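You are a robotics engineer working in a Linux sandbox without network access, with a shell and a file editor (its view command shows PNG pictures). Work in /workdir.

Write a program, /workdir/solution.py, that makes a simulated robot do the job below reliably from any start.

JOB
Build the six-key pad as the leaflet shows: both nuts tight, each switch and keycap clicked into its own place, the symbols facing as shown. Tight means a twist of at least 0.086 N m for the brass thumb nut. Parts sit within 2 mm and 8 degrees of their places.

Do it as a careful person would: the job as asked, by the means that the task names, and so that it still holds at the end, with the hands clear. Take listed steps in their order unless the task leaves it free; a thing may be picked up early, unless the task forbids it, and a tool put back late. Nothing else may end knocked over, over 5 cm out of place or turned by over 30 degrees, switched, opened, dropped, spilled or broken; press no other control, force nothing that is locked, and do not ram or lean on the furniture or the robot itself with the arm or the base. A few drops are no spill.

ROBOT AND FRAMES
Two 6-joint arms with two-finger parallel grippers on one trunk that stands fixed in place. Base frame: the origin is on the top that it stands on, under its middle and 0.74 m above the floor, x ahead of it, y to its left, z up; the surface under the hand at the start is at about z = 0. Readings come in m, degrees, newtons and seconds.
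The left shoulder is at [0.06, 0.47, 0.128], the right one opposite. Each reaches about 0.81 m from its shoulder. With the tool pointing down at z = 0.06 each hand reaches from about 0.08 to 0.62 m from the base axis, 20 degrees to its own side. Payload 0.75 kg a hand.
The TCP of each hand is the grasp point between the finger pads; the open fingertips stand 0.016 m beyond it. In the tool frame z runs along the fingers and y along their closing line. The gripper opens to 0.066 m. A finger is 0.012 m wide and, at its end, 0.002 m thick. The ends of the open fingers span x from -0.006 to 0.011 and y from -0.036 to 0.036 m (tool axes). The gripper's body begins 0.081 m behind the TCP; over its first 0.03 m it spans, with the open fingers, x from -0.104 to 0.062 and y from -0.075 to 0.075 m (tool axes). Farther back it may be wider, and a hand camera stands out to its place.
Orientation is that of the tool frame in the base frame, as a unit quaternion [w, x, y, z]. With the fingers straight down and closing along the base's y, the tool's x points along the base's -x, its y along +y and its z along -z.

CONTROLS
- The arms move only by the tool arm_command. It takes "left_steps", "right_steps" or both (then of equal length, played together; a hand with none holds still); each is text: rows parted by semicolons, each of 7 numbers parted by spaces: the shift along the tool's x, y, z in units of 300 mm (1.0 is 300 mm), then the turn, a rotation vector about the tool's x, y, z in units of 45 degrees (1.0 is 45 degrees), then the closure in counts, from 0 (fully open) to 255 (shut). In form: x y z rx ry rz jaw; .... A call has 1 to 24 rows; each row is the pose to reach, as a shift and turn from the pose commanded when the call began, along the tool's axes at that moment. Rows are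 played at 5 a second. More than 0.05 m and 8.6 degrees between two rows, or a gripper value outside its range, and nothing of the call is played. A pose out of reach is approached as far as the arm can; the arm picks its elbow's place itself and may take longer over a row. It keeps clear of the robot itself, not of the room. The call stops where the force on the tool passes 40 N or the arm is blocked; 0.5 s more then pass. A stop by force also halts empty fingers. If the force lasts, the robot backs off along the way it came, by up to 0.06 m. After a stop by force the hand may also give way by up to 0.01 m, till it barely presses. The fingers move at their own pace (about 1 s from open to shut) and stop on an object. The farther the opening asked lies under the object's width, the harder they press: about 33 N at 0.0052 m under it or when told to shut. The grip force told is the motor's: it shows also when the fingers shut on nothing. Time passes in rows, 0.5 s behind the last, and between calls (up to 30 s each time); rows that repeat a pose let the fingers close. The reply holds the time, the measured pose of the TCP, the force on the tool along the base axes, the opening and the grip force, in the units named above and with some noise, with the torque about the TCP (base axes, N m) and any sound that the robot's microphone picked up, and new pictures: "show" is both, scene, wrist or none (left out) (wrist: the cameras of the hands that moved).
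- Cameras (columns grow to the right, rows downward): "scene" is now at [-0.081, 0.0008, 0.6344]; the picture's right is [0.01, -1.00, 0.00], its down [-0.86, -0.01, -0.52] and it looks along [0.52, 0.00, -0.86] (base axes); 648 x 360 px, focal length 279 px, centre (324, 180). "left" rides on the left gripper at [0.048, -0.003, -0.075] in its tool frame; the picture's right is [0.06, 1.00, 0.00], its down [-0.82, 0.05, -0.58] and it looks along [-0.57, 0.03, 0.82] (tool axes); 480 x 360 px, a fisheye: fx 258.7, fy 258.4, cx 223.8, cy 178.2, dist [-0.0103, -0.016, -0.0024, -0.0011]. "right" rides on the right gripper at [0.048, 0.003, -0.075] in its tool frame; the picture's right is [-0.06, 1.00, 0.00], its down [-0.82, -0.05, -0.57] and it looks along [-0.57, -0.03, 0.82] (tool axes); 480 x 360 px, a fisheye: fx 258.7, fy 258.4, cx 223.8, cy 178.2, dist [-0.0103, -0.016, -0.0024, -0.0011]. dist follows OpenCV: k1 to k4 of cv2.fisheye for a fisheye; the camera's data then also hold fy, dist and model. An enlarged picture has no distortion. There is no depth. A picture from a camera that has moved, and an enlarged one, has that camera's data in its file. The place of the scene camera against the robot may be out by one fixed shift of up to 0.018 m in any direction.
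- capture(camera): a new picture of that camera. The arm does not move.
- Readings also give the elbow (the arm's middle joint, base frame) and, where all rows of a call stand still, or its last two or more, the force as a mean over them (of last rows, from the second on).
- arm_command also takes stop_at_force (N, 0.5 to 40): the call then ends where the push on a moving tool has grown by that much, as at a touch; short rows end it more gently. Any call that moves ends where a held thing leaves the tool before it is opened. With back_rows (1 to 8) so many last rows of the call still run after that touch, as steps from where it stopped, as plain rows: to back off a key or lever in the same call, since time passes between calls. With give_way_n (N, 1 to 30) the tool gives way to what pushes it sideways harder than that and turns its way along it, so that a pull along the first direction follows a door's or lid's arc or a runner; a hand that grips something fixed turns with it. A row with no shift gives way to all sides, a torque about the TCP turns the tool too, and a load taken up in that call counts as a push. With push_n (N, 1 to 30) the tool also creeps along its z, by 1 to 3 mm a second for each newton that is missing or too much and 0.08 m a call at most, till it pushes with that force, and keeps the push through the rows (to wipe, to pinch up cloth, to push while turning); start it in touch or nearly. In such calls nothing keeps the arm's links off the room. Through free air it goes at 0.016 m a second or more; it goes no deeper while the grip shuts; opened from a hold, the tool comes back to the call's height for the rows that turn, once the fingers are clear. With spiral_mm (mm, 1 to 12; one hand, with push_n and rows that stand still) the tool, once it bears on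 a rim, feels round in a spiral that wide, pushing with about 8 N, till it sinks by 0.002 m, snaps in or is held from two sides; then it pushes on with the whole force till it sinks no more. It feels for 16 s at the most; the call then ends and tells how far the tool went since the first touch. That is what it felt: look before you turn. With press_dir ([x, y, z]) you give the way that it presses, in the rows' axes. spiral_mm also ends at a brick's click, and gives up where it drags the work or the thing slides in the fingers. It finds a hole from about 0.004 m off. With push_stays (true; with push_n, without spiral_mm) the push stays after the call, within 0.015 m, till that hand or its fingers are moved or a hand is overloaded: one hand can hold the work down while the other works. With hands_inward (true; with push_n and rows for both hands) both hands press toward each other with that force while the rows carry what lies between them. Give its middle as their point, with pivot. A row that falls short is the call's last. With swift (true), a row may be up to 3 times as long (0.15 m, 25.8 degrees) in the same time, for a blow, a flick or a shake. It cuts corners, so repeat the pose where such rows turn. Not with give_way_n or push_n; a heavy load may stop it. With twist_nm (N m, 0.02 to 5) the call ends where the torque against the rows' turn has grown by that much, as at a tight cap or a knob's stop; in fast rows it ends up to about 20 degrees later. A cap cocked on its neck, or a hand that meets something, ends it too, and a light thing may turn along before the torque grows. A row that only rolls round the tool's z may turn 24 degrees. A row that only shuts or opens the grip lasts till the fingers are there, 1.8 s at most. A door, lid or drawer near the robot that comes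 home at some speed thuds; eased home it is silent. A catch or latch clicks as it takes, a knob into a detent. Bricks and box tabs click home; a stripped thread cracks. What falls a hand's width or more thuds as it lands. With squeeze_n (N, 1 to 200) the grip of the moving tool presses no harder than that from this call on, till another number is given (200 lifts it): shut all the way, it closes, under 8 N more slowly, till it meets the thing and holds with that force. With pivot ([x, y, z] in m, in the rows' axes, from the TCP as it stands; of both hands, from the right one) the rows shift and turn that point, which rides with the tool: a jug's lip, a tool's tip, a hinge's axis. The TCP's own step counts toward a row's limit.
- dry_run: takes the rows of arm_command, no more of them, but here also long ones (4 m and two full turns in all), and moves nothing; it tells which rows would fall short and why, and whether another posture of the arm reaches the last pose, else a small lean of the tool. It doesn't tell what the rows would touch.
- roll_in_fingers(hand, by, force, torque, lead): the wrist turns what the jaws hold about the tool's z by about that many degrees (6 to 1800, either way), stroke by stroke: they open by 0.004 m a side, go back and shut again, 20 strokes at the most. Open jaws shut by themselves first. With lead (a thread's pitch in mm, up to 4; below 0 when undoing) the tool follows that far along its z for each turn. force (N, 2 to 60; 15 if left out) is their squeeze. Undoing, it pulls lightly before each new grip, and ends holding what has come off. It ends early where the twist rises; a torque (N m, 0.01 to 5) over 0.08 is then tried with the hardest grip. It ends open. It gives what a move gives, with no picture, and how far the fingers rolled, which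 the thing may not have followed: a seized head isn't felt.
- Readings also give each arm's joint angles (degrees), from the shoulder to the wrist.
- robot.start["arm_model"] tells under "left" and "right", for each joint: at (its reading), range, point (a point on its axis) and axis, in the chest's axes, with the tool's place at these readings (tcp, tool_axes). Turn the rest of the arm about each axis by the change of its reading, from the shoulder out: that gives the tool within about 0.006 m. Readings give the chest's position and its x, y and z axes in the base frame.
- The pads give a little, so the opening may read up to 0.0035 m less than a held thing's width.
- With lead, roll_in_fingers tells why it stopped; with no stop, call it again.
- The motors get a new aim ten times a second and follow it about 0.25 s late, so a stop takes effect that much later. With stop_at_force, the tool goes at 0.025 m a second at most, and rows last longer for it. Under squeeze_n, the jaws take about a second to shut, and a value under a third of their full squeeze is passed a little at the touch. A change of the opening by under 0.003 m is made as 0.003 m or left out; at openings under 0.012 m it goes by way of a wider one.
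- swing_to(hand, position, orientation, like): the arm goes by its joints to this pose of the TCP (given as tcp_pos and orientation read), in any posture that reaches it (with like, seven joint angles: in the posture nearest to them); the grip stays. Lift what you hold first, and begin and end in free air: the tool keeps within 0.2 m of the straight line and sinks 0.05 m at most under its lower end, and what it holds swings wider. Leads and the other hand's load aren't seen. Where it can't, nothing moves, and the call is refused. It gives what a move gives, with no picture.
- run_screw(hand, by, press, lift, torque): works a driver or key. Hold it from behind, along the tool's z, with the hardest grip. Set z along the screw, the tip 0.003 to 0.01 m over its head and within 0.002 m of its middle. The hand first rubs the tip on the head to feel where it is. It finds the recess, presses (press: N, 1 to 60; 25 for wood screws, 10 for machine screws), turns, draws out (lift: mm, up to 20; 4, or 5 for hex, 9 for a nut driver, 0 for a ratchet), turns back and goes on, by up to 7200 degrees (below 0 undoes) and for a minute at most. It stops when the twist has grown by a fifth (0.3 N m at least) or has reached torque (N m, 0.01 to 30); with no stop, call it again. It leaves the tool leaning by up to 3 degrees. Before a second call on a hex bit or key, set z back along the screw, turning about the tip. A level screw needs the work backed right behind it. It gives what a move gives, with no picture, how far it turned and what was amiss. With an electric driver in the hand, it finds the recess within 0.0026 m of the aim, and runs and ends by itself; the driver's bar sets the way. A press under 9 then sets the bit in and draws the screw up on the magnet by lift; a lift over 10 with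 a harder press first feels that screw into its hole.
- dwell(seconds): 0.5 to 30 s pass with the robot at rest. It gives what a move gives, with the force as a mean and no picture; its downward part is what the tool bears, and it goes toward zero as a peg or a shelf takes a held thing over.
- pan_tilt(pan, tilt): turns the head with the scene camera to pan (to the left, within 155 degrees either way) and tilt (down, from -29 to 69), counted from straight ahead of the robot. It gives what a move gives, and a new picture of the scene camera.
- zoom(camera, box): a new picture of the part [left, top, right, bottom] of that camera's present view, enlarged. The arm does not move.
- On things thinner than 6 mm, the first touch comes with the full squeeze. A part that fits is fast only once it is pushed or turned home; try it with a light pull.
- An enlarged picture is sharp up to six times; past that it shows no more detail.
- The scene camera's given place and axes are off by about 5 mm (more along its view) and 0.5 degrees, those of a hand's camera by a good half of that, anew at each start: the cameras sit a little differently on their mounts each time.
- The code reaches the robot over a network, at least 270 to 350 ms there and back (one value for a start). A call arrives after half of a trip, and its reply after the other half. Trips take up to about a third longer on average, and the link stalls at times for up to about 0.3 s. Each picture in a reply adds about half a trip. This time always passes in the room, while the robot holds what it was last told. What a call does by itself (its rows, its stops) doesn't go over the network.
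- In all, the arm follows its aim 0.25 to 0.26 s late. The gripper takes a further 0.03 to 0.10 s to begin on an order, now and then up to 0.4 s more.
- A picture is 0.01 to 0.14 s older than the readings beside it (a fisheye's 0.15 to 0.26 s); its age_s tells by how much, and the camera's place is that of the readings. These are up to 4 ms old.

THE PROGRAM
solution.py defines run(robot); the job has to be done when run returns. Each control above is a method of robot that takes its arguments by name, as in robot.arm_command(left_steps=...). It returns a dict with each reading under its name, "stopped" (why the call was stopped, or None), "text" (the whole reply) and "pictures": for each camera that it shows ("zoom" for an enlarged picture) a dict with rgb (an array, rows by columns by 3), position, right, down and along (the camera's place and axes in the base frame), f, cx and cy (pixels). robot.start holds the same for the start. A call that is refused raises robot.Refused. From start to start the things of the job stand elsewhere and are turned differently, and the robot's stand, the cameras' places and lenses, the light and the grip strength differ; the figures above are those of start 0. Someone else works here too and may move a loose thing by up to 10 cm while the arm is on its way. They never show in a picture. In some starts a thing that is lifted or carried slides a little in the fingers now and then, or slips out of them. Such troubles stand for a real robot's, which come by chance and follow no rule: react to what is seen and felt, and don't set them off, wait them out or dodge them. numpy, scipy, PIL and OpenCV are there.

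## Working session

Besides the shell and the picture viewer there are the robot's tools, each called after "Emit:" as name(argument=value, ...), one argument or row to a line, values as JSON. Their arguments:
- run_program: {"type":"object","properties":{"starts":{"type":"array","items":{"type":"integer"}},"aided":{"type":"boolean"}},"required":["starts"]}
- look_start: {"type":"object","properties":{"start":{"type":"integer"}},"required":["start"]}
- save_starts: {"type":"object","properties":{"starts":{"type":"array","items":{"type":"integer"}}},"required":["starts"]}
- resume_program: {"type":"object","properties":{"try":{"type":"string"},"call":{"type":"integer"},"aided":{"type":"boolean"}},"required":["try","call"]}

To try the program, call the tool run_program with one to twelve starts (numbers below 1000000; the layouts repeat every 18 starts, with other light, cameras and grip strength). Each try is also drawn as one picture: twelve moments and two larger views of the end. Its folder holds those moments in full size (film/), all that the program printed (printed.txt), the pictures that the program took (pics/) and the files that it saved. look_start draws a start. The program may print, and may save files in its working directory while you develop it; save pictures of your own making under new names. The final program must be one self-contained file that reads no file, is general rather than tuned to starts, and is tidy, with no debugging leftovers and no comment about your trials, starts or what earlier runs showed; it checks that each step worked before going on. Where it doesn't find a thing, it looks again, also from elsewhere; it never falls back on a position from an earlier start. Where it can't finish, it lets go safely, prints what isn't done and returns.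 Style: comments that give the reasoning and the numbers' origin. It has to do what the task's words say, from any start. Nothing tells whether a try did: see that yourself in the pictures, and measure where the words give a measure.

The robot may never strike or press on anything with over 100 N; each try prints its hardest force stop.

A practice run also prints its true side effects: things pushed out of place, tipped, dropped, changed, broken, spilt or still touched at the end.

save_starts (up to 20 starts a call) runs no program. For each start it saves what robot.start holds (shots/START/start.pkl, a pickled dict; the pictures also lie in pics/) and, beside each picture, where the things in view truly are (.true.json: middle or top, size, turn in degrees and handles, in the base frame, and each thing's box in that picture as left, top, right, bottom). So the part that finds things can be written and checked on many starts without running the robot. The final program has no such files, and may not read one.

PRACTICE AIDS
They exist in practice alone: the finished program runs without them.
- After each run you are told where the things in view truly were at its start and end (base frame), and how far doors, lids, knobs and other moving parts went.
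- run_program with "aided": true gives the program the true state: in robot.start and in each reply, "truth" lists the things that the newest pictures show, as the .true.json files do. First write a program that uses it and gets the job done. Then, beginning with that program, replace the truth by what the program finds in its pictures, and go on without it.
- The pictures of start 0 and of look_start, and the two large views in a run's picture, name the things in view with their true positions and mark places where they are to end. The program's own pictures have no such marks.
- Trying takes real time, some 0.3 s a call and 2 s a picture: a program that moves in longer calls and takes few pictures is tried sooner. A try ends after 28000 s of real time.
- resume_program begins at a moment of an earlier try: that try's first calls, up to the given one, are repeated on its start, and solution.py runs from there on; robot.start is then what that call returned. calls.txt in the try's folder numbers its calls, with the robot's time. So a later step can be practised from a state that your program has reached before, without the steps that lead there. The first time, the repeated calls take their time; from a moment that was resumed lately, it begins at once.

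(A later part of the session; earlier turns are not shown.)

```bash
cd /workdir; cat src/g_hand.py src/e_things.py
```

```text
from f_survey import *


# ---------------------------------------------------------------- one hand: moving, gripping, looking

FULL_GAP = 66.0                         # mm, at a closure of 0 counts
TIPS = shift(3.4 * MM, 0, 15.8 * MM)    # the fingers' ends, from the TCP
WRIST = 0.215                           # from the fingers' ends back to the wrist's middle
FINGER, GRIPPER = finger_body(), gripper_body()


class Hand:
    """An arm with its gripper and camera.

    The readings come from the motors and are off by millimetres and degrees, so two chains
    are kept: `told` is what the robot believes, `chain` is calibrated with the camera. Poses
    outside this class are the calibrated ones.
    """

    # How large each error tends to be: joint zeros (degrees), the arm's stand, the fingers.
    ERRORS = np.r_[0.8, 0.7, 0.7, 2.3, 1.0, 3.0, [2.5 * MM] * 3, [0.5 * DEG] * 3,
                   0.5 * MM, 0.5 * MM, 1.2 * MM, [0.3 * DEG] * 3]

    def __init__(self, robot, side, room):
        self.robot, self.side, self.room = robot, side, room
        self.told, self.chain = Chain(robot.start, side), Chain(robot.start, side)
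        self.shoulder = self.told.points[1]
        self.sense = np.sign(self.told.axes[5] @ self.told.home[:3, 2])     # of the last joint, to drive a nut down
        self.lens = Picture(robot.start["pictures"][side])
        self.camera = inverse(self.told.home @ TIPS) @ self.lens.pose
        self.chain.flange = TIPS
        self.opening = FULL_GAP
        self.held, self.grasp = None, None      # the part in the fingers, and its pose in the tool's frame
        self.heard = ""
        self.note(robot.start)
        self.order, self.adrift = reading(robot.start, side), True

    def set_errors(self, x):
        self.chain.offsets = x[:6]
        self.chain.mount = shift(*self.shoulder) @ from_vector(x[6:12]) @ shift(*-self.shoulder)
        self.chain.flange = TIPS @ from_vector(x[12:])

    def viewpoint(self, q):
        return self.chain.tool(q) @ self.camera

    @property
    def pose(self):
        return self.chain.tool(self.q)

    @property
    def spin(self):
        return self.q[5] * self.sense

    def note(self, reply):
        # The joints read to 0.04 degrees and the TCP to 0.1 mm, so the latter refines the former.
        angles = np.array(reply[self.side + "_joint angles"])[JOINTS]
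        T, J = self.told.jacobian(angles)
        miss = reply[self.side + "_tcp_pos"] - T[:3, 3]
        self.q = angles + J[:3].T @ np.linalg.solve(J[:3] @ J[:3].T + (0.1 * MM / 0.04) ** 2 * np.eye(3), miss)
        self.gap, self.moved = reply[self.side + "_finger_gap"] / MM, True
        return self.listen(reply)

    def listen(self, reply):
        self.heard += "".join(line for line in reply["text"].splitlines() if line.startswith("heard"))
        return reply

    # ---- what is within reach, and what is in the way

    def stretch(self, goal):
        return float(np.linalg.norm(apply(goal, (0, 0, -WRIST)) - self.shoulder))

    def headroom(self, q):
        return float(np.minimum(q - self.told.limits[:, 0], self.told.limits[:, 1] - q).min())

    def joints(self, goal):
        """Joint angles for a pose, with the elbow up and the wrist bent down, or None."""
        if self.stretch(goal) > 0.603:      # upper arm and forearm together are 0.606 m long
            return None
        toward = apply(goal, (0, 0, -WRIST)) - self.shoulder
        q = np.array([self.told.axes[0, 2] * bearing(toward), 20.0, 55, 0, 100, 0])
        home, _, axes = self.chain.frames(q)
        q[5] = to_vector(goal @ inverse(home))[3:] @ axes[5] / DEG
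        q = self.chain.solve(goal, q)
        if q is None:
            return None
        q = wrap(q)
        return q if self.headroom(q) > 3 and q[2] > 12 and q[4] > 15 else None

    def clearance(self, poses, gap, *but, load=None):
        """The least room that the gripper, and the points `load` in it, have at these poses.

        Places are less certain far from the fingertips, so the hull grows by 6 % of that distance.
        """
        finger = FINGER + (0, gap / 2 * MM, 0)
        points = np.r_[finger, finger * (1, -1, 1), GRIPPER, np.zeros((0, 3)) if load is None else load]
        radii = -0.06 * points[:, 2].clip(None, 0)
        points, radii = np.r_[points, [(0, 0, -z) for z in (0.15, 0.18, 0.21, 0.23)]], np.r_[radii, [0.05] * 4]
        placed = [apply(T, points) for T in poses]
        # The forearm runs from the wrist toward the elbow, roughly level.
        placed = [np.r_[p, p[-2] + np.outer((0.05, 0.1, 0.15, 0.2), unit((self.shoulder - p[-2]) * (1, 1, 0)))]
                  for p in placed]
        placed, radii = np.concatenate(placed), np.tile(np.r_[radii, [0.045] * 4], len(poses))
        return float((self.room.clearance(placed, *but, limit=0.09) - radii).min()), float((placed[:, 2] - radii).min())

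    # ---- moving

    def anchor(self):
        """Rows count from the last order, which a stop leaves unknown: gives a known one again."""
        if not self.adrift:
            return
        order = self.told.tool(self.q - self.told.slack(self.q)[0])
        x, y, z, w = Rotation.from_matrix(order[:3, :3]).as_quat()
        try:
            self.note(self.robot.swing_to(hand=self.side, position=order[:3, 3].tolist(), orientation=[w, x, y, z]))
        except self.robot.Refused:
            return
        self.order, self.adrift = order, False

    def play(self, poses, may_stop=False, **options):
        """Plays up to 24 poses, as the robot counts them, as rows."""
        closure = round(255 * (1 - self.opening / FULL_GAP))
        steps = [to_vector(inverse(self.order) @ T) / ((0.3,) * 3 + (45 * DEG,) * 3) for T in poses]
        rows = ";".join(" ".join(f"{v:.6f}" for v in step) + f" {closure}" for step in steps)
        reply = self.note(self.robot.arm_command(**{self.side + "_steps": rows}, **options))
        self.order = poses[-1]
        if reply["stopped"] or "push_n" in options:
            self.order, self.adrift = reading(reply, self.side), True
        if reply["stopped"] and not may_stop:
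            raise Trouble(reply["stopped"])
        return reply["stopped"]

    def send(self, orders, **options):
        """Plays joint orders as rows, each within a row's limits of 0.05 m and 8.6 degrees."""
        poses, last = [], self.order
        for goal in map(self.told.tool, orders):
            n = int(max(distance(last, goal) / 0.047, angle(last, goal) / 8.3)) + 1
            step = to_vector(inverse(last) @ goal)
            poses += [last @ from_vector(step * i / n) for i in range(1, n + 1)]
            last = goal
        for i in range(0, len(poses), 24):
            stopped = self.play(poses[i:i + 24], **options)
            if stopped:
                return stopped
        return None

    def follow(self, path, **options):
        """Leads the joints along a path, ordering ahead of it by their sag and friction."""
        orders, last, way = [], self.q, 0
        for q in path:
            sag, friction = self.told.slack(q)
            way, last = np.clip(way + (q - last) / 0.1, -1, 1), q      # friction sets in within 0.1 degrees
            orders.append(q - sag + friction * way)
        return self.send(orders, **options)

    def line(self, goal, step):
        """The joint path of a straight move, `step` metres a row."""
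        start = self.pose
        n = int(max(distance(start, goal) / step, angle(start, goal) / 6)) + 1
        twist, path = to_vector(inverse(start) @ goal), [self.q]
        for i in range(1, n + 1):
            q = self.chain.solve(start @ from_vector(twist * i / n), path[-1])
            if q is None or self.headroom(q) < 0:
                raise Trouble("a straight move leaves the arm's reach")
            path.append(q)
        return path[1:]

    def glide(self, goal, step=0.012, **options):
        return self.follow(self.line(goal, step), **options)

    def raised(self, q, height):
        """Joint angles with the fingertips lifted to a height, drawn inward where the reach asks for it."""
        T = self.chain.tool(q)
        if T[2, 3] >= height:
            return q
        inward = unit((self.shoulder - T[:3, 3]) * (1, 1, 0))
        for back in (0, 0.015, 0.04, -0.03):
            goal = shift(*inward * back + (0, 0, height - T[2, 3])) @ T
            lifted = self.chain.solve(goal, q) if self.stretch(goal) < 0.6 else None
            if lifted is not None and self.headroom(lifted) > 1 and lifted[4] > 10:
                return lifted
        return q - (0, (height - T[2, 3]) / 0.4 / DEG, 0, 0, 0, 0)

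    def routes(self, end):
        """Ways to the joint angles `end` as lists of corners, the shortest first."""
        if distance(self.pose, self.chain.tool(end)) < 0.05:
            yield [end]
        for height in (0.06, 0.085, 0.12):
            yield [self.raised(self.q, height), self.raised(end, height), end]
        # With the arm drawn in to 0.33 m, the gripper can turn clear of the mast and the leaflet.
        for height in (0.06, 0.1):
            start, stop = self.raised(self.q, height), self.raised(end, height)
            yield [start, np.array([start[0], -4, 92, 0, 92, start[5]]), np.array([stop[0], -4, 92, 0, 92, stop[5]]), stop, end]

    def travel(self, goal, margin=0.012):
        """Goes to a pose by the first way that keeps `margin` from all things, or the roomiest."""
        end = self.joints(goal)
        if end is None:
            raise Trouble("a pose is out of reach")
        load = None if self.held is None else apply(self.grasp, self.held.shape.samples(6 * MM))
        gap = max(self.gap, self.opening)

        def room(path):
            return min(self.clearance([self.chain.tool(q) for q in path], gap, self.held, load=load))

        enough, best = min(margin, room([self.q]), room([end])) - MM, (-1.0, None)
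        for corners in self.routes(end):
            path, fine = [], []
            for a, b in zip([self.q] + corners, corners):
                span = distance(self.chain.tool(a), self.chain.tool(b)) / 0.035
                n = int(max(span, angle(self.chain.tool(a), self.chain.tool(b)) / 8, np.abs(b - a).max() / 7)) + 1
                # The arm is two rows late, so a corner is held that long.
                path += list(np.linspace(a, b, n + 1)[1:]) + [b] * 2 * bool(np.abs(b - a).max() > 0.5)
                fine += list(np.linspace(a, b, 2 * n + 1)[1:])
            best = max(best, (room(fine), path), key=lambda way: way[0])
            if best[0] >= enough:
                break
        if best[0] < min(enough, 2 * MM) - MM:
            raise Trouble("there is no free way")
        self.anchor()
        self.follow(best[1])

    def lift(self, metres):
        self.follow(np.linspace(self.q, self.raised(self.q, self.pose[2, 3] + metres), 5)[1:])

    def park(self):
        """Beside the work, where the arm hides nothing from the scene camera."""
        goal = shift(0.3, 0.96 * self.shoulder[1], 0.19) @ DOWN
        if distance(self.pose, goal) > 0.03:
            self.travel(goal)

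    def settle(self, goal, across, upright, points=Piece.marks, tries=8):
        """Corrects the pose till the given points of the tool are within these distances of their places.

        The joints stick and slip by some 0.2 degrees, so each try lands anew, about 0.6 mm off.
        The fewer tries are left, the less choosy it pays to be.
        """
        self.anchor()
        for ease in np.linspace(1, 1.5, tries) ** 2:
            self.rest()
            miss = (apply(goal, points) - apply(self.pose, points)) / ease
            if np.linalg.norm(miss[:, :2], axis=1).max() < across and abs(miss[:, 2].mean()) < upright:
                return
            self.glide(goal)

    def press(self, goal, *newtons, **options):
        """Bears straight down at `goal` with each force for a row.

        The soft joints are springs: each is ordered ahead by what its share of the force bends it.
        An order that simply lies deeper would also shove sideways, by half as much.
        """
        q = self.chain.solve(goal, self.q)
        if q is None:
            raise Trouble("a pose is out of reach")
        sag, friction = self.told.slack(q)
        levers = -self.chain.jacobian(q)[1][2] / DEG * (0, 1, 1, 0, 0, 0)
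        return self.send([q - sag + (friction * np.sign(levers) + GIVE * levers * force) * (force > 0)
                          for force in newtons], **options)

    def hold(self, rows=1, **options):
        """Repeats the last order, as while the fingers move."""
        return self.play([self.order] * rows, **options)

    def roll(self, degrees, step=23.0, **options):
        """Turns the wrist's last joint alone, so that the rest of the arm stays put."""
        n = int(abs(degrees) / step) + 1
        # A row's turn is told from the call's start, so a call keeps under half a turn.
        for rows in np.array_split(np.arange(n), max((n - 1) // 24, abs(degrees) // 170) + 1):
            stopped = self.play([self.order @ turn("z", degrees / n * (i + 1)) for i in range(len(rows))], **options)
            if stopped:
                return stopped
        return None

    def open(self, gap):
        self.opening, self.held = min(gap, FULL_GAP), None
        self.hold(may_stop=True)

    def grip(self, newtons):
        self.opening = 0.0
        self.hold(squeeze_n=newtons)

    # ---- looking

    def rest(self):
        """Lets the arm come to a stand: it creeps on for a moment after a move."""
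        if self.moved:
            self.note(self.robot.dwell(seconds=0.5))
        self.moved = False

    def look(self, points, margin):
        """An enlarged picture of the points and `margin` around them (sharp up to six times: 80 pixels)."""
        self.rest()
        viewpoint = self.viewpoint(self.q)
        seen = apply(inverse(viewpoint), points)
        pixels, size = self.lens.pixels(seen), np.array([self.lens.width, self.lens.height])
        low, high = pixels.min(0).clip(0, size), pixels.max(0).clip(0, size)
        half = np.clip((high - low).max() / 2 + margin * self.lens.focal[0] / np.linalg.norm(seen.mean(0)), 40, 150)
        middle = np.clip((low + high) / 2, half + 1, size - half - 1)
        reply = self.listen(self.robot.zoom(camera=self.side, box=np.r_[middle - half, middle + half].tolist()))
        picture = Picture(reply["pictures"]["zoom"])
        picture.pose = viewpoint
        return picture

    def look_wide(self):
        self.rest()
        picture = Picture(self.listen(self.robot.capture(camera=self.side))["pictures"][self.side])
        picture.pose = self.viewpoint(self.q)
        return picture

    def screen(self, point, radius, *but):
        """What may hide something within `radius` of a point: the fingers, their load and other things."""
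        screen = self.room.screen(point, radius, self.held, *but).add(finger_screen(self.gap), self.pose, edges=False)
        if self.held is not None and self.held not in but:
            screen.add(self.held.shape, self.pose @ self.grasp, edges=False)
        return screen

    def find_fingers(self):
        """The camera sits about 3 mm off its given place; the fingers' outline shows where."""
        guesses = [shift(*self.camera[:3, 2] * depth * MM) for depth in range(-8, 9, 2)]
        for gap in (FULL_GAP, 45, 25):
            self.open(gap)
            fingers = finger_shape(self.gap)
            picture = self.look(apply(self.pose, fingers.edges[:, :3]), 0.02)
            picture.pose = self.camera
            fit = search(picture, fingers, guesses, 10 * MM, 0.6 * MM, lambda _, T: near(3 * MM, 0.3)(np.eye(4), T))
            if fit.share > 0.75:
                self.camera = inverse(fit.pose) @ self.camera
                return
        raise Trouble(f"the {self.side} camera does not show the fingers")
from d_arm import *


# ---------------------------------------------------------------- the things of the job

class Trouble(Exception):
    """A step did not work out; the text says what was seen or felt."""


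class Thing:
    """Something on the table. `pose` is where it was last seen, and None while it is missing.

    A part has a `seat` in the pad's frame, and looks the same at so many `turns` about its z.
    """

    def __init__(self, name, shape, seat=None, turns=1):
        self.name, self.shape, self.seat, self.turns = name, shape, seat, turns
        self.pose, self.mounted = None, False
        self.fast = False       # it has clicked in, or has been screwed tight

    def lying(self, x, y, yaw, tilted=0.0, level=0.0):
        T = shift(x, y) @ turn("z", yaw) @ turn("y", tilted)
        return shift(z=level - apply(T, self.shape.corners)[:, 2].min()) @ T

    def like(self, T, other):
        """Of the poses that look the same as T, the one nearest to the other."""
        R = T[:3, :3].T @ other[:3, :3]
        yaw = bearing((R[0, 0] + R[1, 1], R[1, 0] - R[0, 1]))
        return T @ turn("z", yaw - wrap(yaw, 360 / self.turns))

    def facings(self, T):
        """The poses that only a symbol tells from T."""
        return [T]

    def standing(self, T, pad):
        """How far a part at pose T is beside its seat and above it, where that is worst."""
        seat = pad @ self.seat
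        moved = apply(inverse(seat) @ self.like(T, seat), self.marks) - self.marks
        return np.linalg.norm(moved[:, :2], axis=1).max(), moved[:, 2].max()

    def sits(self, T, pad, under):
        aside, height = self.standing(T, pad)
        return aside < 1.8 * MM and -2 * MM < height < under

    def by_seat(self, pad):
        """Whether it was last seen on its seat or just over it."""
        return self.pose is not None and distance(self.pose, pad @ self.seat) < self.entry + 4 * MM


# For each kind of part: its `width` (mm) between the jaws, their `squeeze` (N), and the tilts at
# which it can lie (`rests`). Heights count from its seat: it meets its stud, hole or stem at `entry`
# and is lowered freely to `landing`; under `caught` it has gone in, and under `home` it is all the way.

class Board(Thing):
    """The fingertips may pinch it at `places` (x, y, the jaws' turn, width) and at `depths` (mm)."""

    width, squeeze, rests, home = 32.0, 25, (0.0,), 1.3 * MM
    marks = rect(150, 16, 0) * MM

    def __init__(self, name, shape, bottom, turns, places, depths):
        super().__init__(name, shape, shift(z=bottom * MM), turns)
        self.entry = (STUD_TOP - bottom) * MM
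        self.landing, self.caught = self.entry - 5 * MM, self.entry - 2.5 * MM
        self.blank, self.places, self.depths = shape, places, depths


class Piece(Thing):
    """A nut, switch or keycap. `paint` holds points of its faces that bear its colour.

    To seat it, the fingertips reach down to its height `tips`; else they pinch it at its `middle`.
    """

    marks = rect(10, 10, 0) * MM

    def __init__(self, name, shape, seat, turns, colour):
        super().__init__(name, shape, seat, turns)
        self.colour = np.array(colour, float)

    def guesses(self, point, level, tilts):
        """Poses on a level at these tilts, turned every way, with the middle over a point."""
        poses = []
        for tilted in tilts:
            for yaw in range(0, 360 if tilted % 180 else self.repeat, 15):
                T = self.lying(0, 0, yaw, tilted, level)
                poses.append(shift(*(point - apply(T, self.middle))[:2]) @ T)
        return poses


class Nut(Piece):
    width, squeeze, rests, repeat = 18.0, 30, (0.0, 90.0, 180.0), 1
    entry, landing, caught, home = np.array([STUD_TOP - PLATE_TOP, 3.8, 5.0, 0.8]) * MM
    middle, tips, blank = (0, 0, 7.5 * MM), 4 * MM, nut_shape()
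    paint = np.r_[ring(6, NUT_HEIGHT, n=12), ring(9, 8, n=12)] * MM


class Switch(Piece):
    width, squeeze, rests, repeat = 15.0, 25, (101.0, 32.0, 138.0), 90
    entry, landing, caught, home = np.array([4.9, 4.0, 2.3, 1.1]) * MM
    middle, tips, blank = (0, 0, 0.6 * MM), 2.5 * MM, switch_shape()
    paint = np.array([apply(turn("z", a), (7.02, y, 3.9)) for a in range(0, 360, 90) for y in range(-4, 5, 2)]) * MM


class Cap(Piece):
    width, squeeze, rests, repeat = 17.5, 25, (0.0, 96.5, 180.0), 90
    entry, landing, caught, home = np.array([STEM_TOP - HOUSING_TOP, 1.5, 2.5, 1.5]) * MM
    middle, tips, blank = (0, 0, 5.5 * MM), 3 * MM, cap_shape([])
    paint = np.r_[rect(12, 12, CAP_HEIGHT), ring(6.5, CAP_HEIGHT, n=4), ring(8.38, 5.5, n=4)] * MM

    def facings(self, T):
        return [T @ turn("z", yaw) for yaw in range(0, 360 // self.turns, 90)]


# Keys from left to right, as in the leaflet, with their colours where the table's grey is 100.
SWITCHES = {"red": (104, 33, 31), "yellow": (114, 94, 28), "blue": (32, 51, 94),
            "brown": (67, 41, 31), "green": (31, 79, 47), "purple": (69, 40, 87)}
CAPS = {"white": (147, 141, 136), "teal": (27, 88, 86), "grey": (75, 76, 77),
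        "orange": (137, 73, 30), "black": (27, 28, 27), "pink": (146, 98, 114)}
BRASS = (87, 61, 21)


def kit():
    """The parts in the order of the leaflet's steps, each with its seat in the pad's frame."""
    top = PLATE_TOP * MM
    # The board's tab, from x = -60 to -26, is in the jaws' way but can be pinched itself.
    across, tab = [(x, 0, 0, 32) for x in range(-56, 57, 14)], (-43, 27, 90, 34)
    parts = [Board("circuit board", board_shape(), SEAT_Z, 1, across[3:] + [tab], (-2, -1, 0)),
             Board("switch plate", plate_shape(), SEAT_Z + BOARD_THICK, 2, across, (1.2, 2.4))]
    parts += [Nut(side + " thumb nut", Nut.blank, shift(x * MM, 0, top), 360, BRASS)
              for side, x in zip(("left", "right"), STUD_X)]
    parts += [Switch(name + " switch", Switch.blank, shift(x * MM, 0, top), 4, colour)
              for (name, colour), x in zip(SWITCHES.items(), KEY_X)]
    parts += [Cap(name + " keycap", cap_shape(SYMBOLS[name]), shift(x * MM, 0, top + HOUSING_TOP * MM),
                  {"orange": 4, "black": 2, "pink": 4}.get(name, 1), colour)
              for (name, colour), x in zip(CAPS.items(), KEY_X)]
    return parts


def robot_shape(start):
    """The robot's parts that stand on the table: both arms' feet and the camera's mast."""
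    s = Shape().solid(ring(52, 0, n=12), ring(52, 50, n=12)).solid(ring(42, 50, n=12), ring(42, 92, n=12))
    s.solid(ring(21, 92, n=12), ring(24, 400, -70, n=12))
    for side in ("left", "right"):
        x, y, _ = Chain(start, side).points[0] / MM
        s.solid(*(np.r_[rect(204, 90, z, x, y), rect(90, 204, z, x, y)] for z in (0, 20)))
        s.solid(ring(68, 20, x, y, 12), ring(68, 85, x, y, 12))
        s.solid(*(rect(140, 110, z, x - 150, y) for z in (0, 70)))
    return s


class Room:
    """All that is known of the table and the things on it."""

    def __init__(self, start):
        self.robot = Thing("robot", robot_shape(start))
        self.robot.pose = np.eye(4)
        self.leaflet, self.tray = Thing("leaflet", leaflet_shape()), Thing("tray", tray_shape(), turns=2)
        self.stands = [Thing("stand", stand_shape(), turns=2) for _ in range(2)]
        self.base, self.parts = Thing("base", base_shape()), kit()

    def things(self, *but):
        for part in self.parts:
            if part.mounted and self.base.pose is not None:
                part.pose = self.base.pose @ part.seat
        everything = [self.robot, self.leaflet, self.tray, *self.stands, self.base, *self.parts]
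        return [thing for thing in everything if thing.pose is not None and thing not in but]

    def pad(self, base=True, keys=True):
        """The base with what has been mounted on it, as one shape.

        The plate has about 1 mm of play on the studs, so a close look uses the base's edges or those of
        the plate's top and the keys. The layers between would give rows of like-looking edges.
        """
        shape = Shape()
        for part in self.parts:
            if part.mounted:
                shape.add(part.shape, part.seat, edges=keys and not isinstance(part, Nut))
        shape.edges = shape.edges[shape.edges[:, [2, 5]].min(1) > (PLATE_TOP - 0.1) * MM]
        return shape.add(self.base.shape, edges=base)

    def screen(self, point, radius, *but):
        """What may hide something within `radius` of a point."""
        screen = Shape()
        for thing in self.things(*but):
            if thing.shape.clearance(apply(inverse(thing.pose), [point]))[0] < radius + 0.04:
                screen.add(thing.shape, thing.pose, edges=False)
        return screen

    def clearance(self, points, *but, limit=0.03):
        """How far each point stays from all things but the given ones, up to `limit`."""
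        gaps = np.full(len(points), limit)
        for thing in self.things(*but):
            local = apply(inverse(thing.pose), points)
            corners = thing.shape.corners
            close = ((local > corners.min(0) - limit) & (local < corners.max(0) + limit)).all(1)
            if close.any():
                gaps[close] = np.minimum(gaps[close], thing.shape.clearance(local[close]))
        return gaps
```

```bash
cd /workdir; cat src/f_survey.py; cat dev/trial.py dev/e3.py
```

```text
from e_things import *


# ---------------------------------------------------------------- finding things on the table

TABLE = (-0.08, 0.64), (-0.52, 0.52)    # the part of the table that the arms can reach (x, y)


def top_view(whole, tiles=(), grain=0.7 * MM):
    """Redraws pictures taken from one place as if that camera had looked straight down."""
    eye = whole.pose[:3, 3]
    xs, ys = (np.arange(high - grain / 2, low, -grain) for low, high in TABLE)
    ground = np.stack(np.broadcast_arrays(xs[:, None], ys, 0.0), -1).reshape(-1, 3)
    rgb = np.zeros((len(xs), len(ys), 3), np.float32)
    for picture in (whole, *tiles):
        pixels = picture.project(ground).astype(np.float32)
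        seen = picture.inside(pixels, 2).reshape(rgb.shape[:2])
        layer = cv2.remap(picture.rgb, pixels.reshape(*seen.shape, 2), None, cv2.INTER_LINEAR,
                          borderMode=cv2.BORDER_REPLICATE)
        if picture is whole:
            rgb[:] = first = layer
            blind = ~seen
        elif seen.any():
            # Each enlarged picture has an exposure of its own.
            rgb[seen] = layer[seen] * (first[seen].mean(0) / (layer[seen].mean(0) + 1e-3))
    view = Picture(dict(rgb=rgb.clip(0, 255).astype(np.uint8), position=eye, right=(0, -1, 0), down=(-1, 0, 0),
                        along=(0, 0, -1), f=eye[2] / grain, cx=(TABLE[1][1] - eye[1]) / grain,
                        cy=(TABLE[0][1] - eye[0]) / grain))
    view.blind = blind.astype(np.uint8)
    return view


def cover(view, things, margin=2):
    """Which pixels of a top view show one of the things or nothing, or lie within `margin` of those."""
    mask = view.blind.copy()
    for thing in things:
        for corners in thing.shape.hulls:
            points = apply(thing.pose, corners)
            points[:, 2] = points[:, 2].clip(None, view.pose[2, 3] - 0.03)
            cv2.fillConvexPoly(mask, cv2.convexHull(view.project(points).round().astype(np.int32)), 1)
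    return cv2.dilate(mask, np.ones((2 * margin + 1,) * 2, np.uint8))


def table_colour(view, things):
    """The bare table's colour at each pixel: the median over 12 cm, large things left out."""
    rgb = view.rgb.copy()
    taken = cover(view, things, 6) > 0
    rgb[taken] = np.median(rgb[~taken][::17], axis=0)
    small = cv2.medianBlur(cv2.resize(rgb, None, fx=1 / 8, fy=1 / 8, interpolation=cv2.INTER_AREA), 21)
    return cv2.resize(small, rgb.shape[1::-1]).astype(np.float32) + 1


def find_large(view, thing, shape, taken, prior, level=0.0, rolls=(0,), pitches=(0,)):
    """The best fit of a large thing anywhere in a top view, but on the things already `taken`."""
    middle = shift(*np.mean(TABLE, axis=1), level)
    grain = view.grain(middle[:3, 3])
    # With steps of 4 degrees, the ends of these things are off by 3 mm at the most.
    edges = EdgeMap(view, 3 * MM / grain, 0.45 / grain, cover(view, taken))
    found = [(*edges.slide(shape, middle @ turn("z", yaw) @ turn("x", roll)), roll)
             for yaw in range(0, 360 // thing.turns, 4) for roll in rolls[::2]]
    places = []
    for _, T, roll in sorted(found, key=lambda found: -found[0]):
        T = T @ turn("x", -roll)
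        if len(places) < 4 and all(distance(T, other) > 0.02 or angle(T, other) > 15 for other in places):
            places.append(T)
    return max((search(view.around(T[:3, 3], shape.radius + 0.05), shape,
                       [swivel(T, yaw) @ turn("y", pitch) @ turn("x", roll)
                        for yaw in range(-6, 7, 2) for roll in rolls for pitch in pitches],
                       0.025, 1.2 * MM, prior) for T in places), key=lambda fit: fit.share)


def find_stand(view, stand, room):
    """Boards hide most of a stand's edges, so it is found as a dark patch of its size."""
    shade = (view.smooth / table_colour(view, room.things())).mean(2)
    dark = np.clip(0.62 - shade, -0.15, 0.15) * (1 - cover(view, room.things())) * (1 - cover(view, [room.robot], 35))
    dark = cv2.resize(dark.astype(np.float32), None, fx=1 / 3, fy=1 / 3, interpolation=cv2.INTER_AREA)
    best = 0.0, None
    for yaw in range(0, 180, 3):
        patch = np.zeros((91, 91), np.float32)
        for extra, value in ((8, -1), (0, 1)):
            corners = apply(turn("z", yaw), rect(131 + extra, 54 + extra, 0) * MM)
            cv2.fillConvexPoly(patch, np.round(45 - corners[:, 1::-1] / 3 / view.grain((0, 0, 0))).astype(np.int32), value)
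        _, merit, _, pixel = cv2.minMaxLoc(cv2.filter2D(dark, -1, patch, borderType=cv2.BORDER_CONSTANT))
        if merit > best[0]:
            best = merit, stand.lying(*view.on_level(np.multiply(pixel, 3) + 1, 4 * MM)[0, :2], yaw)
    if best[0] < 15:        # a quarter of a stand scores about 50
        return None
    T = best[1]
    return search(view.around(T[:3, 3], 0.12), stand.shape, [swivel(T, yaw) for yaw in range(-4, 5, 2)], 8 * MM, MM,
                  resting(MM, 0.3), room.screen(T[:3, 3], 0.07)).pose


def unexplained(view, room):
    """The middles of the patches of edges that no known thing accounts for, strongest first."""
    root = 8 * np.sqrt(view.smooth + 8)
    slope = ((cv2.Sobel(root, -1, 1, 0) ** 2 + cv2.Sobel(root, -1, 0, 1) ** 2) / 64).sum(2)
    edges = slope ** 2 / (slope ** 2 + 12.0 ** 2)
    for thing in room.things(room.robot):
        for pixel in Outline(view, thing.shape, thing.pose, 2).pixels:
            cv2.circle(edges, pixel.round().astype(int).tolist(), 4, 0, -1)
    found = [part for part in room.things() if part in room.parts and not (part.mounted and isinstance(part, Board))]
    edges *= 1 - cover(view, [room.robot, room.leaflet, *found], 3)
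    density = cv2.GaussianBlur(edges, (0, 0), 6.5 * MM / view.grain((0, 0, 0)))
    while True:
        _, peak, _, pixel = cv2.minMaxLoc(density)
        if peak < 0.05:
            return
        yield pixel
        cv2.circle(density, pixel, round(0.02 / view.grain((0, 0, 0))), 0, -1)


def pixels_of(view, points):
    """The rows and the columns at which points show."""
    return tuple(np.clip(view.project(points), 0, (view.width - 1, view.height - 1)).round().astype(int).T[::-1])


def colour_seen(view, table, piece, T):
    at = pixels_of(view, apply(T, piece.paint[~piece.blank.hides(piece.paint, apply(inverse(T), view.pose[:3, 3]))]))
    return np.median(100 * view.smooth[at] / table[at], axis=0)


def colour_misfit(seen, own):
    """About 1 or less for a match, and over 1.5 for the nearest other colour. Shade spares the hue."""
    (light, chroma), (own_light, own_chroma) = ((c.mean(), c - c.mean()) for c in (seen + 1, own))
    vivid, own_vivid = np.linalg.norm(chroma) / light, np.linalg.norm(own_chroma) / own_light
    hue = np.arccos(np.clip(unit(chroma) @ unit(own_chroma), -1, 1)) / DEG * min(1, own_vivid / 0.3) ** 2
    return float(np.linalg.norm([hue / 12, (vivid - own_vivid) / (0.12 + 0.3 * own_vivid),
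                                 np.log(light / own_light) / 0.25]))


def find_pieces(view, room, pieces, tumbled):
    """Fits a nut, a switch and a cap to each patch, and shares the patches out by fit and colour.

    Pieces lie in their likeliest pose unless they may have `tumbled`.
    """
    table = table_colour(view, room.things())
    costs, poses, known = [], [], []
    for pixel in islice(unexplained(view, room), len(pieces) + 10):
        ray = np.concatenate([view.on_level(pixel, z * MM) for z in range(40, -1, -1)])
        level = max(ray[room.clearance(ray) < 0, 2], default=0.0)
        point = view.on_level(pixel, level + 7 * MM)[0]
        patch, screen, tried = view.around(point, 0.04), room.screen(point, 0.02), {}
        for piece in pieces:
            if type(piece) not in tried:
                tilts = piece.rests if tumbled else piece.rests[:1]
                guesses = [T for z in {0.0, level} for T in piece.guesses(point, z, tilts)]
                fit = search(patch, piece.blank, guesses, 12 * MM, 0.8 * MM, resting(MM, 1.5), screen)
                twice = any(kind is type(piece) and distance(T, fit.pose) < 5 * MM for kind, T in known)
                known.append((type(piece), fit.pose))
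                tried[type(piece)] = fit.pose, colour_seen(view, table, piece, fit.pose), 4 * (1 - fit.share + twice)
        found = [tried[type(piece)] for piece in pieces]
        costs.append([cost + colour_misfit(colour, piece.colour) for piece, (_, colour, cost) in zip(pieces, found)])
        poses.append([T for T, _, _ in found])
    costs = np.reshape(costs, (-1, len(pieces))).clip(None, 3.5)
    for i, k in zip(*linear_sum_assignment(costs)):
        if costs[i, k] < 3.5:
            piece, T = pieces[k], poses[i][k]
            piece.pose = search_closely(view.around(T[:3, 3], 0.03), piece.shape, piece.facings(T), 3 * MM, 0.7 * MM,
                                        resting(MM, 1.5), room.screen(T[:3, 3], 0.02), tries=4).pose


def find_again(view, room, thing):
    """The pose of a thing that a top view shows within a few millimetres of where it was, or None."""
    shape, own, reach, yaws = thing.shape, [], 5 * MM, (0,)
    if thing is room.base:
        # One key further along, the pad still fits fairly well, so the search has to reach the better place.
        shape, own, reach, yaws = room.pad(), [part for part in room.parts if part.mounted], 0.05, range(-8, 9, 2)
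    point = thing.pose[:3, 3]
    patch = view.around(point, shape.radius + reach + 0.015)
    if min(patch.width, patch.height) < 20:
        return None
    prior = near(3 * MM, 3) if thing in room.parts else resting(0.5 * MM, 0.2)
    fit = search(patch, shape, [swivel(thing.pose, yaw) for yaw in yaws], reach, MM, prior,
                 room.screen(point, shape.radius, thing, *own))
    if isinstance(thing, Piece):
        colour = colour_seen(view, table_colour(view, room.things()), thing, fit.pose)
        if colour_misfit(colour, thing.colour) > 2:
            return None
    return fit.pose if fit.share > 0.55 else None


def find_leaflet(view, room):
    guesses = [shift(0.48) @ turn("z", yaw) for yaw in range(-30, 31, 2)]
    room.leaflet.pose = search(view, room.leaflet.shape, guesses, 0.2, 3 * MM, resting(6 * MM, 0.5)).pose


def find_landmarks(view, room, head):
    """Finds the base and the tray, which tell the scene camera's height and tilt, and their sightings."""
    room.base.pose = room.tray.pose = None
    find_leaflet(view, room)
    sightings, stance = [], inverse(head.correction) @ view.pose
    for thing in (room.base, room.tray):
        fit = find_large(view, thing, thing.shape, room.things(), resting(10 * MM, 1))
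        if fit.share > 0.55:
            thing.pose = fit.pose
            sightings.append(Sighting(head, stance, thing, view, fit))
    if room.base.pose is None:
        raise Trouble("the scene camera shows no base")
    calibrate(sightings)
    view.pose = head.viewpoint(stance)
    find_leaflet(view, room)
    return sightings


def find_flat(view, room, thing, shape):
    """The pose of the base or the tray, wherever on the table a top view shows it, or None."""
    taken = [other for other in room.things() if not other.mounted and other not in room.parts[2:]]
    fit = find_large(view, thing, shape, taken, resting(MM, 0.3))
    return flat(fit.pose) if fit.share > 0.55 else None


def find_missing(view, room, tumbled):
    """Looks all over a top view for the things that have no pose."""
    for thing, shape in ((room.base, room.pad()), (room.tray, room.tray.shape)):
        if thing.pose is None:
            thing.pose = find_flat(view, room, thing, shape)
    for board, level in product(room.parts[1::-1], (8, PLATE_TOP)):
        if board.pose is None and not board.mounted:
            # Half off its stand, a board leans by up to 35 degrees across and 8 along. Dropped, it may lie on the pad.
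            beneath = room.stands if level < DECK_Z else [room.base, room.parts[0], *room.stands]
            fit = find_large(view, board, board.shape, room.things(*beneath), resting(30 * MM, 15), level * MM,
                             (-30, -15, 0, 15, 30), (-6, 0, 6))
            printed = cover(view, [room.leaflet])[pixels_of(view, fit.pose[None, :3, 3])].any()
            board.pose = fit.pose if fit.share > 0.65 and not printed else None
    for stand in room.stands:
        if stand.pose is None:
            stand.pose = find_stand(view, stand, room)
    pieces = [piece for piece in room.parts[2:] if piece.pose is None and not piece.mounted]
    if pieces:
        find_pieces(view, room, pieces, tumbled)


# ---------------------------------------------------------------- calibration

class Sighting:
    """A fit of a landmark (a thing that lies flat on the table) by a camera that stood at `stance`."""

    def __init__(self, camera, stance, landmark, picture, fit):
        self.camera, self.stance, self.landmark = camera, stance, landmark
        self.view = inverse(picture.pose) @ fit.pose
        self.root = 3 * np.linalg.cholesky(fit.information + np.eye(6)).T

    def misfit(self, T):
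        return self.root @ to_vector(inverse(self.camera.viewpoint(self.stance) @ self.view) @ T)


def calibrate(sightings):
    """Finds the errors of the cameras and arms, and the landmarks' places, that best fit all sightings.

    Returns each sighting's misfit in standard deviations.
    """
    cameras, marks = (list(dict.fromkeys(getattr(s, name) for s in sightings)) for name in ("camera", "landmark"))
    starts = [flat(mark.pose) for mark in marks]
    ends = np.cumsum([len(camera.ERRORS) for camera in cameras])

    def misfits(x):
        *errors, places = np.split(x, ends)
        for camera, sizes in zip(cameras, errors):
            camera.set_errors(sizes * camera.ERRORS)
        for mark, T, (dx, dy, yaw) in zip(marks, starts, places.reshape(-1, 3)):
            mark.pose = shift(dx * 0.1, dy * 0.1) @ swivel(T, yaw * 10)
        return np.array([s.misfit(s.landmark.pose) for s in sightings])

    x, weights = np.zeros(ends[-1] + 3 * len(marks)), np.ones((len(sightings), 1))
    for _ in range(6):
        now, unity = misfits(x), np.eye(len(x))
        J = np.stack([((misfits(x + step * 1e-5) - now) * weights).ravel() / 1e-5 for step in unity], 1)
        x = x - np.linalg.solve(J.T @ J + unity, J.T @ (now * weights).ravel() + x)
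        sizes = np.sqrt((misfits(x) ** 2).mean(1))
        weights = 1 / np.sqrt(1 + (sizes[:, None] / 2) ** 2)
    return sizes


class Head:
    """The scene camera. It is turned once and then stays, so that one correction holds for it."""

    ERRORS = np.r_[[10 * MM] * 3, [0.5 * DEG] * 3]

    def __init__(self, robot):
        self.robot, self.correction, self.centre = robot, np.eye(4), np.eye(4)

    def set_errors(self, x):
        self.correction = self.centre @ from_vector(x) @ inverse(self.centre)

    def viewpoint(self, given):
        return self.correction @ given

    def view(self):
        """A top view of the table, from enlarged pictures that each hold about 0.45 by 0.25 m."""
        whole = Picture(self.robot.capture(camera="scene")["pictures"]["scene"])
        self.centre = shift(*whole.pose[:3, 3])
        size, tile = np.array([whole.width, whole.height]), np.array([176, 98])
        pixels = whole.project([(x, y, 0) for x in (-0.05, 0.56) for y in (-0.48, 0.48)])
        low, high = pixels.min(0).clip(0, size), pixels.max(0).clip(0, size)
        us, vs = (np.linspace(a, b - t, int(np.ceil((b - a) / (t - 4)))) for a, b, t in zip(low, high, tile))
        tiles = [Picture(self.robot.zoom(camera="scene", box=[u, v, u + tile[0], v + tile[1]])["pictures"]["zoom"])
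                 for v in vs for u in us]
        for picture in (whole, *tiles):
            picture.pose = self.viewpoint(picture.pose)
        return top_view(whole, tiles)
"""dev wrapper: logs every step of src/k_job.py into trace.txt and saves overlays"""
import sys,time,traceback,os,pickle,builtins
sys.path.insert(0,'/workdir/dev')
SRC=os.environ.get('SRC','/workdir/src')
from dv import *
import k_job,j_skills,i_sight,h_plan,g_hand,f_survey
from k_job import *
MODS=[k_job,j_skills,i_sight,h_plan,g_hand,f_survey]
F=None; S={'n':0,'t':0,'pic':0,'depth':0,'truth':{}}
def L(*a):
    F.write('[%4d %6.1f] '%(S['n'],S['t'])+'  '*S['depth']+' '.join(str(x) for x in a)+'\n'); F.flush()
class Spy:
    def __init__(s,robot): s._r=robot; s.start=robot.start; s.Refused=robot.Refused
    def __getattr__(s,name):
        def f(**k):
            if S['t']>S.get('limit',1e9) or S.get('troubles',0)>S.get('most',99) or os.path.exists('/workdir/dev/STOP'): S['limit']=1e9; S['most']=99; raise Enough()
            try: r=getattr(s._r,name)(**k)
            except s.Refused as e: L('REFUSED',name,e); raise
            S['n']+=1; S['t']=r.get('time',S['t'])
            if 'left_wrist_force' in r: S['last']=r
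            t=r.get('truth')
            if t:
                S['now']=t if isinstance(t,list) else t['things']
                for x in S['now']: S['truth'][x['name']]=x
            extra=[l for l in r.get('text','').split('\n') if l and not l.startswith(('time','left_','right_','chest','head ','head_','left joints','right joints'))] if name not in('zoom','capture','pan_tilt') else [l for l in r.get('text','').split('\n') if l.startswith('heard')]
            if extra: L('*',name,[e.replace('; the commanded pose is now the measured one','') for e in extra])
            return r
        return f
def patch(name,after=None,before=None):
    orig=getattr(k_job,name)
    def f(*a,**k):
        if before: before(*a,**k)
        S['depth']+=1
        try: r=orig(*a,**k)
        finally: S['depth']-=1
        if after: after(r,*a,**k)
        return r
    for m in MODS:
        if hasattr(m,name): setattr(m,name,f)
def method(cls,name,after=None,before=None,indent=1):
    orig=getattr(cls,name)
    def f(*a,**k):
        if before: before(*a,**k)
        S['depth']+=indent
        try: r=orig(*a,**k)
        finally: S['depth']-=indent
        if after: after(r,*a,**k)
        return r
    setattr(cls,name,f)
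def overlay(pic,shape,T,screen):
    S['pic']+=1; os.makedirs('ov',exist_ok=True)
    im=pic.rgb if T is None else draw(pic,shape,T,screen=screen,step=6)
    cv2.imwrite('ov/%03d.jpg'%S['pic'],im[...,::-1],[cv2.IMWRITE_JPEG_QUALITY,85]); return S['pic']
def fit_done(r,pic,shape,stages,screen):
    S['lastpic']=pic
    S['fit']='ov%d %s'%(overlay(pic,shape,r.pose if r else stages[0][0][0],screen),'%.2f/%d'%(r.share,r.count) if r else 'NONE')
    if r is None or r.share<.68:
        L('LOW',S['fit']); pickle.dump((pic,shape,[(g,re) for g,re,_ in stages],screen),open('ov/%03d.pkl'%S['pic'],'wb'))
def frc(h): r=S['last']; return 'F%s Tz%.2f gap%.1f'%(r[h.side+'_wrist_force'],r[h.side+'_wrist_torque'][2],h.gap)
def off(part,pad): seat=pad@part.seat; return '%s aside %.2f h %.2f'%(show(inverse(seat)@part.like(part.pose,seat)),*(x*1e3 for x in part.standing(part.pose,pad)))
def keep(key): return lambda h,*a,**k: S.__setitem__(key,{'T':a[0].pose if a and hasattr(a[0],'shape') else None,'G':h.grasp,'B':h.room.base.pose})
def col(p):
    if not isinstance(p,Piece): return ''
    pic=S['lastpic']; med=np.median(pic.smooth.reshape(-1,3)[::7],axis=0)+1
    c=colour_seen(pic,np.broadcast_to(med,pic.smooth.shape),p,p.pose); return 'colour %s med %s misfit %.1f'%(c.round(0),med.round(0),colour_misfit(c,p.colour))
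class Enough(BaseException): pass
def number(): return int(os.getcwd().rstrip('/').split('start')[-1].split('/')[0]) if 'start' in os.getcwd() else -1
def install():
    patch('best_fit',fit_done)
    patch('sight_loose',lambda r,h,p,re:L('loose',S['fit'],show(inverse(S['a']['T'])@p.pose),'at',p.pose[:3,3]*1e3,'tilt %.0f'%tilt(p.pose),col(p)),keep('a'))
    patch('sight_held',lambda r,h,*a:L('held',S['fit'],show(inverse(S['b']['G'])@h.grasp),'gap %.1f'%h.gap),keep('b'))
    patch('sight_pad',lambda r,h,p:L('pad',S['fit'],show(inverse(S['c']['B']@p.seat)@r@p.seat)),keep('c'))
    patch('sight_layers',lambda r,h:L('LAYERS',S['fit'],show(inverse(h.room.base.pose)@r@h.room.base.pose)[[0,1,5]]))
    patch('sight_whole',lambda r,h:L('whole',show(inverse(S['d']['B'])@h.room.base.pose)),keep('d'))
    patch('sight_both',lambda r,h:L('both',off(h.held,r),frc(h)))
    patch('sight_seated',lambda r,h,p:L('seated',p.name,S['fit'],off(p,r)))
    patch('choose_grasp',lambda g,H,p:L('grasp',None if g is None else '%s %s %.1f open %.0f %s'%(g.hand.side,g.purpose,g.cost,g.opening,g.tool[:3,3]*1e3)))
    patch('choose_spot',lambda T,H,h,rest:L('spot',T[:3,3]*1e3,rest))
    patch('close_on',lambda r,h,*a:L('closed',frc(h)))
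    patch('free_roll',lambda r,*a:L('roll range',r))
    patch('stroke',lambda r,h,d,s,tw:L('stroke',round(d),s,tw,r,'spin %.0f'%h.spin,frc(h)))
    patch('click_home',lambda r,h:L('click',r,frc(h)))
    patch('calibrate',lambda r,s:L('cal',len(s),r[-1].round(1),'max',r.max().round(1),[c.chain.offsets for c in {s[-1].camera} if hasattr(c,'chain')]))
    method(Hand,'settle',lambda r,h,g,*a,**k:L('settle',show(inverse(g)@h.pose)))
    method(Hand,'press',lambda r,h,g,*a,**k:L('press',a,frc(h),((h.pose[:3,3]-g[:3,3])*1e3)))
    method(Hand,'travel',lambda r,h,g,*a,**k:L('travel',h.side,g[:3,3]*1e3,h.q.round(0)))
    method(Hand,'find_fingers',lambda r,h:L('fingers',h.camera[:3,3]*1e3))
    method(Job,'advance',None,lambda j,p:L('=====',p.name,'cpu %.0f'%time.process_time()))
    method(Job,'survey',lambda r,j,**k:L('survey missing',[t.name for t in [j.room.base,j.room.tray,*j.room.stands,*j.room.parts] if t.pose is None],'base',None if j.room.base.pose is None else show(j.room.base.pose)))
    method(Job,'free_hands',None,lambda j:L('free hands'))
    method(Job,'hunt',None,lambda j,t:L('hunt',t.name))
    method(Job,'look_over',None,lambda j:L('look over'))
    method(Job,'__init__',lambda r,j,robot:S.__setitem__('job',j))
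    def say(*a): S['troubles']=S.get('troubles',0)+1; L('PRINT',*a); builtins.print('%.0fs'%S['t'],*[str(x)[:150] for x in a])
    k_job.print=say
def main(robot,body=None,limit=1e9,most=99):
    S.update(limit=limit,most=most)
    global F; F=open('trace.txt','w'); install(); t0=time.time(); R=Spy(robot)
    try: (body or k_job.run)(R)
    except Enough: L('ENOUGH'); print('stopped early; mounted',sum(p.mounted for p in S['job'].room.parts))
    except Exception: L(traceback.format_exc()); print(traceback.format_exc()[-600:])
    S.update(limit=1e9,most=99); t=robot.capture(camera='scene').get('truth'); pickle.dump(t if isinstance(t,list) or t is None else t['things'],open('truth_end.pkl','wb'))
    print('sim %.0f s, real %.0f s, cpu %.0f s, calls %d'%(S['t'],time.time()-t0,time.process_time(),S['n']))
"""mode N: the real order; mode S: no nuts, switch and cap by turns"""
import trial
from trial import *
def layers(job,tag):
    with suppress(Trouble):
        plate=job.room.parts[1]; T=job.room.base.pose@plate.seat; g=best_grasp(job.hands,plate,T,'move')
        job.go(g.hand,T@g.tool@shift(z=-BACK),g.opening); L('check',tag); k_job.sight_layers(g.hand); k_job.sight_whole(g.hand); k_job.sight_pad(g.hand,plate)
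def body(R,quick):
    job=Job(R); P=job.room.parts; job.look_over_=job.look_over; job.look_over=lambda:None
    try:
        job.prepare(); job.build(P[:2]); layers(job,'plate')
        if quick:
            with suppress(Trouble): job.line_up()
            k_job.TRIES=2; n=trial.number()
            for i in np.roll(np.arange(6),n):
                with suppress(Trouble): job.build([P[4+i],P[10+i]])
        else:
            job.build(P[2:3]); layers(job,'nut 1'); job.build(P[3:4]); layers(job,'nut 2'); k_job.TRIES=3; job.build(P[4:])
    except Trouble as t: k_job.print('gave up',t)
```

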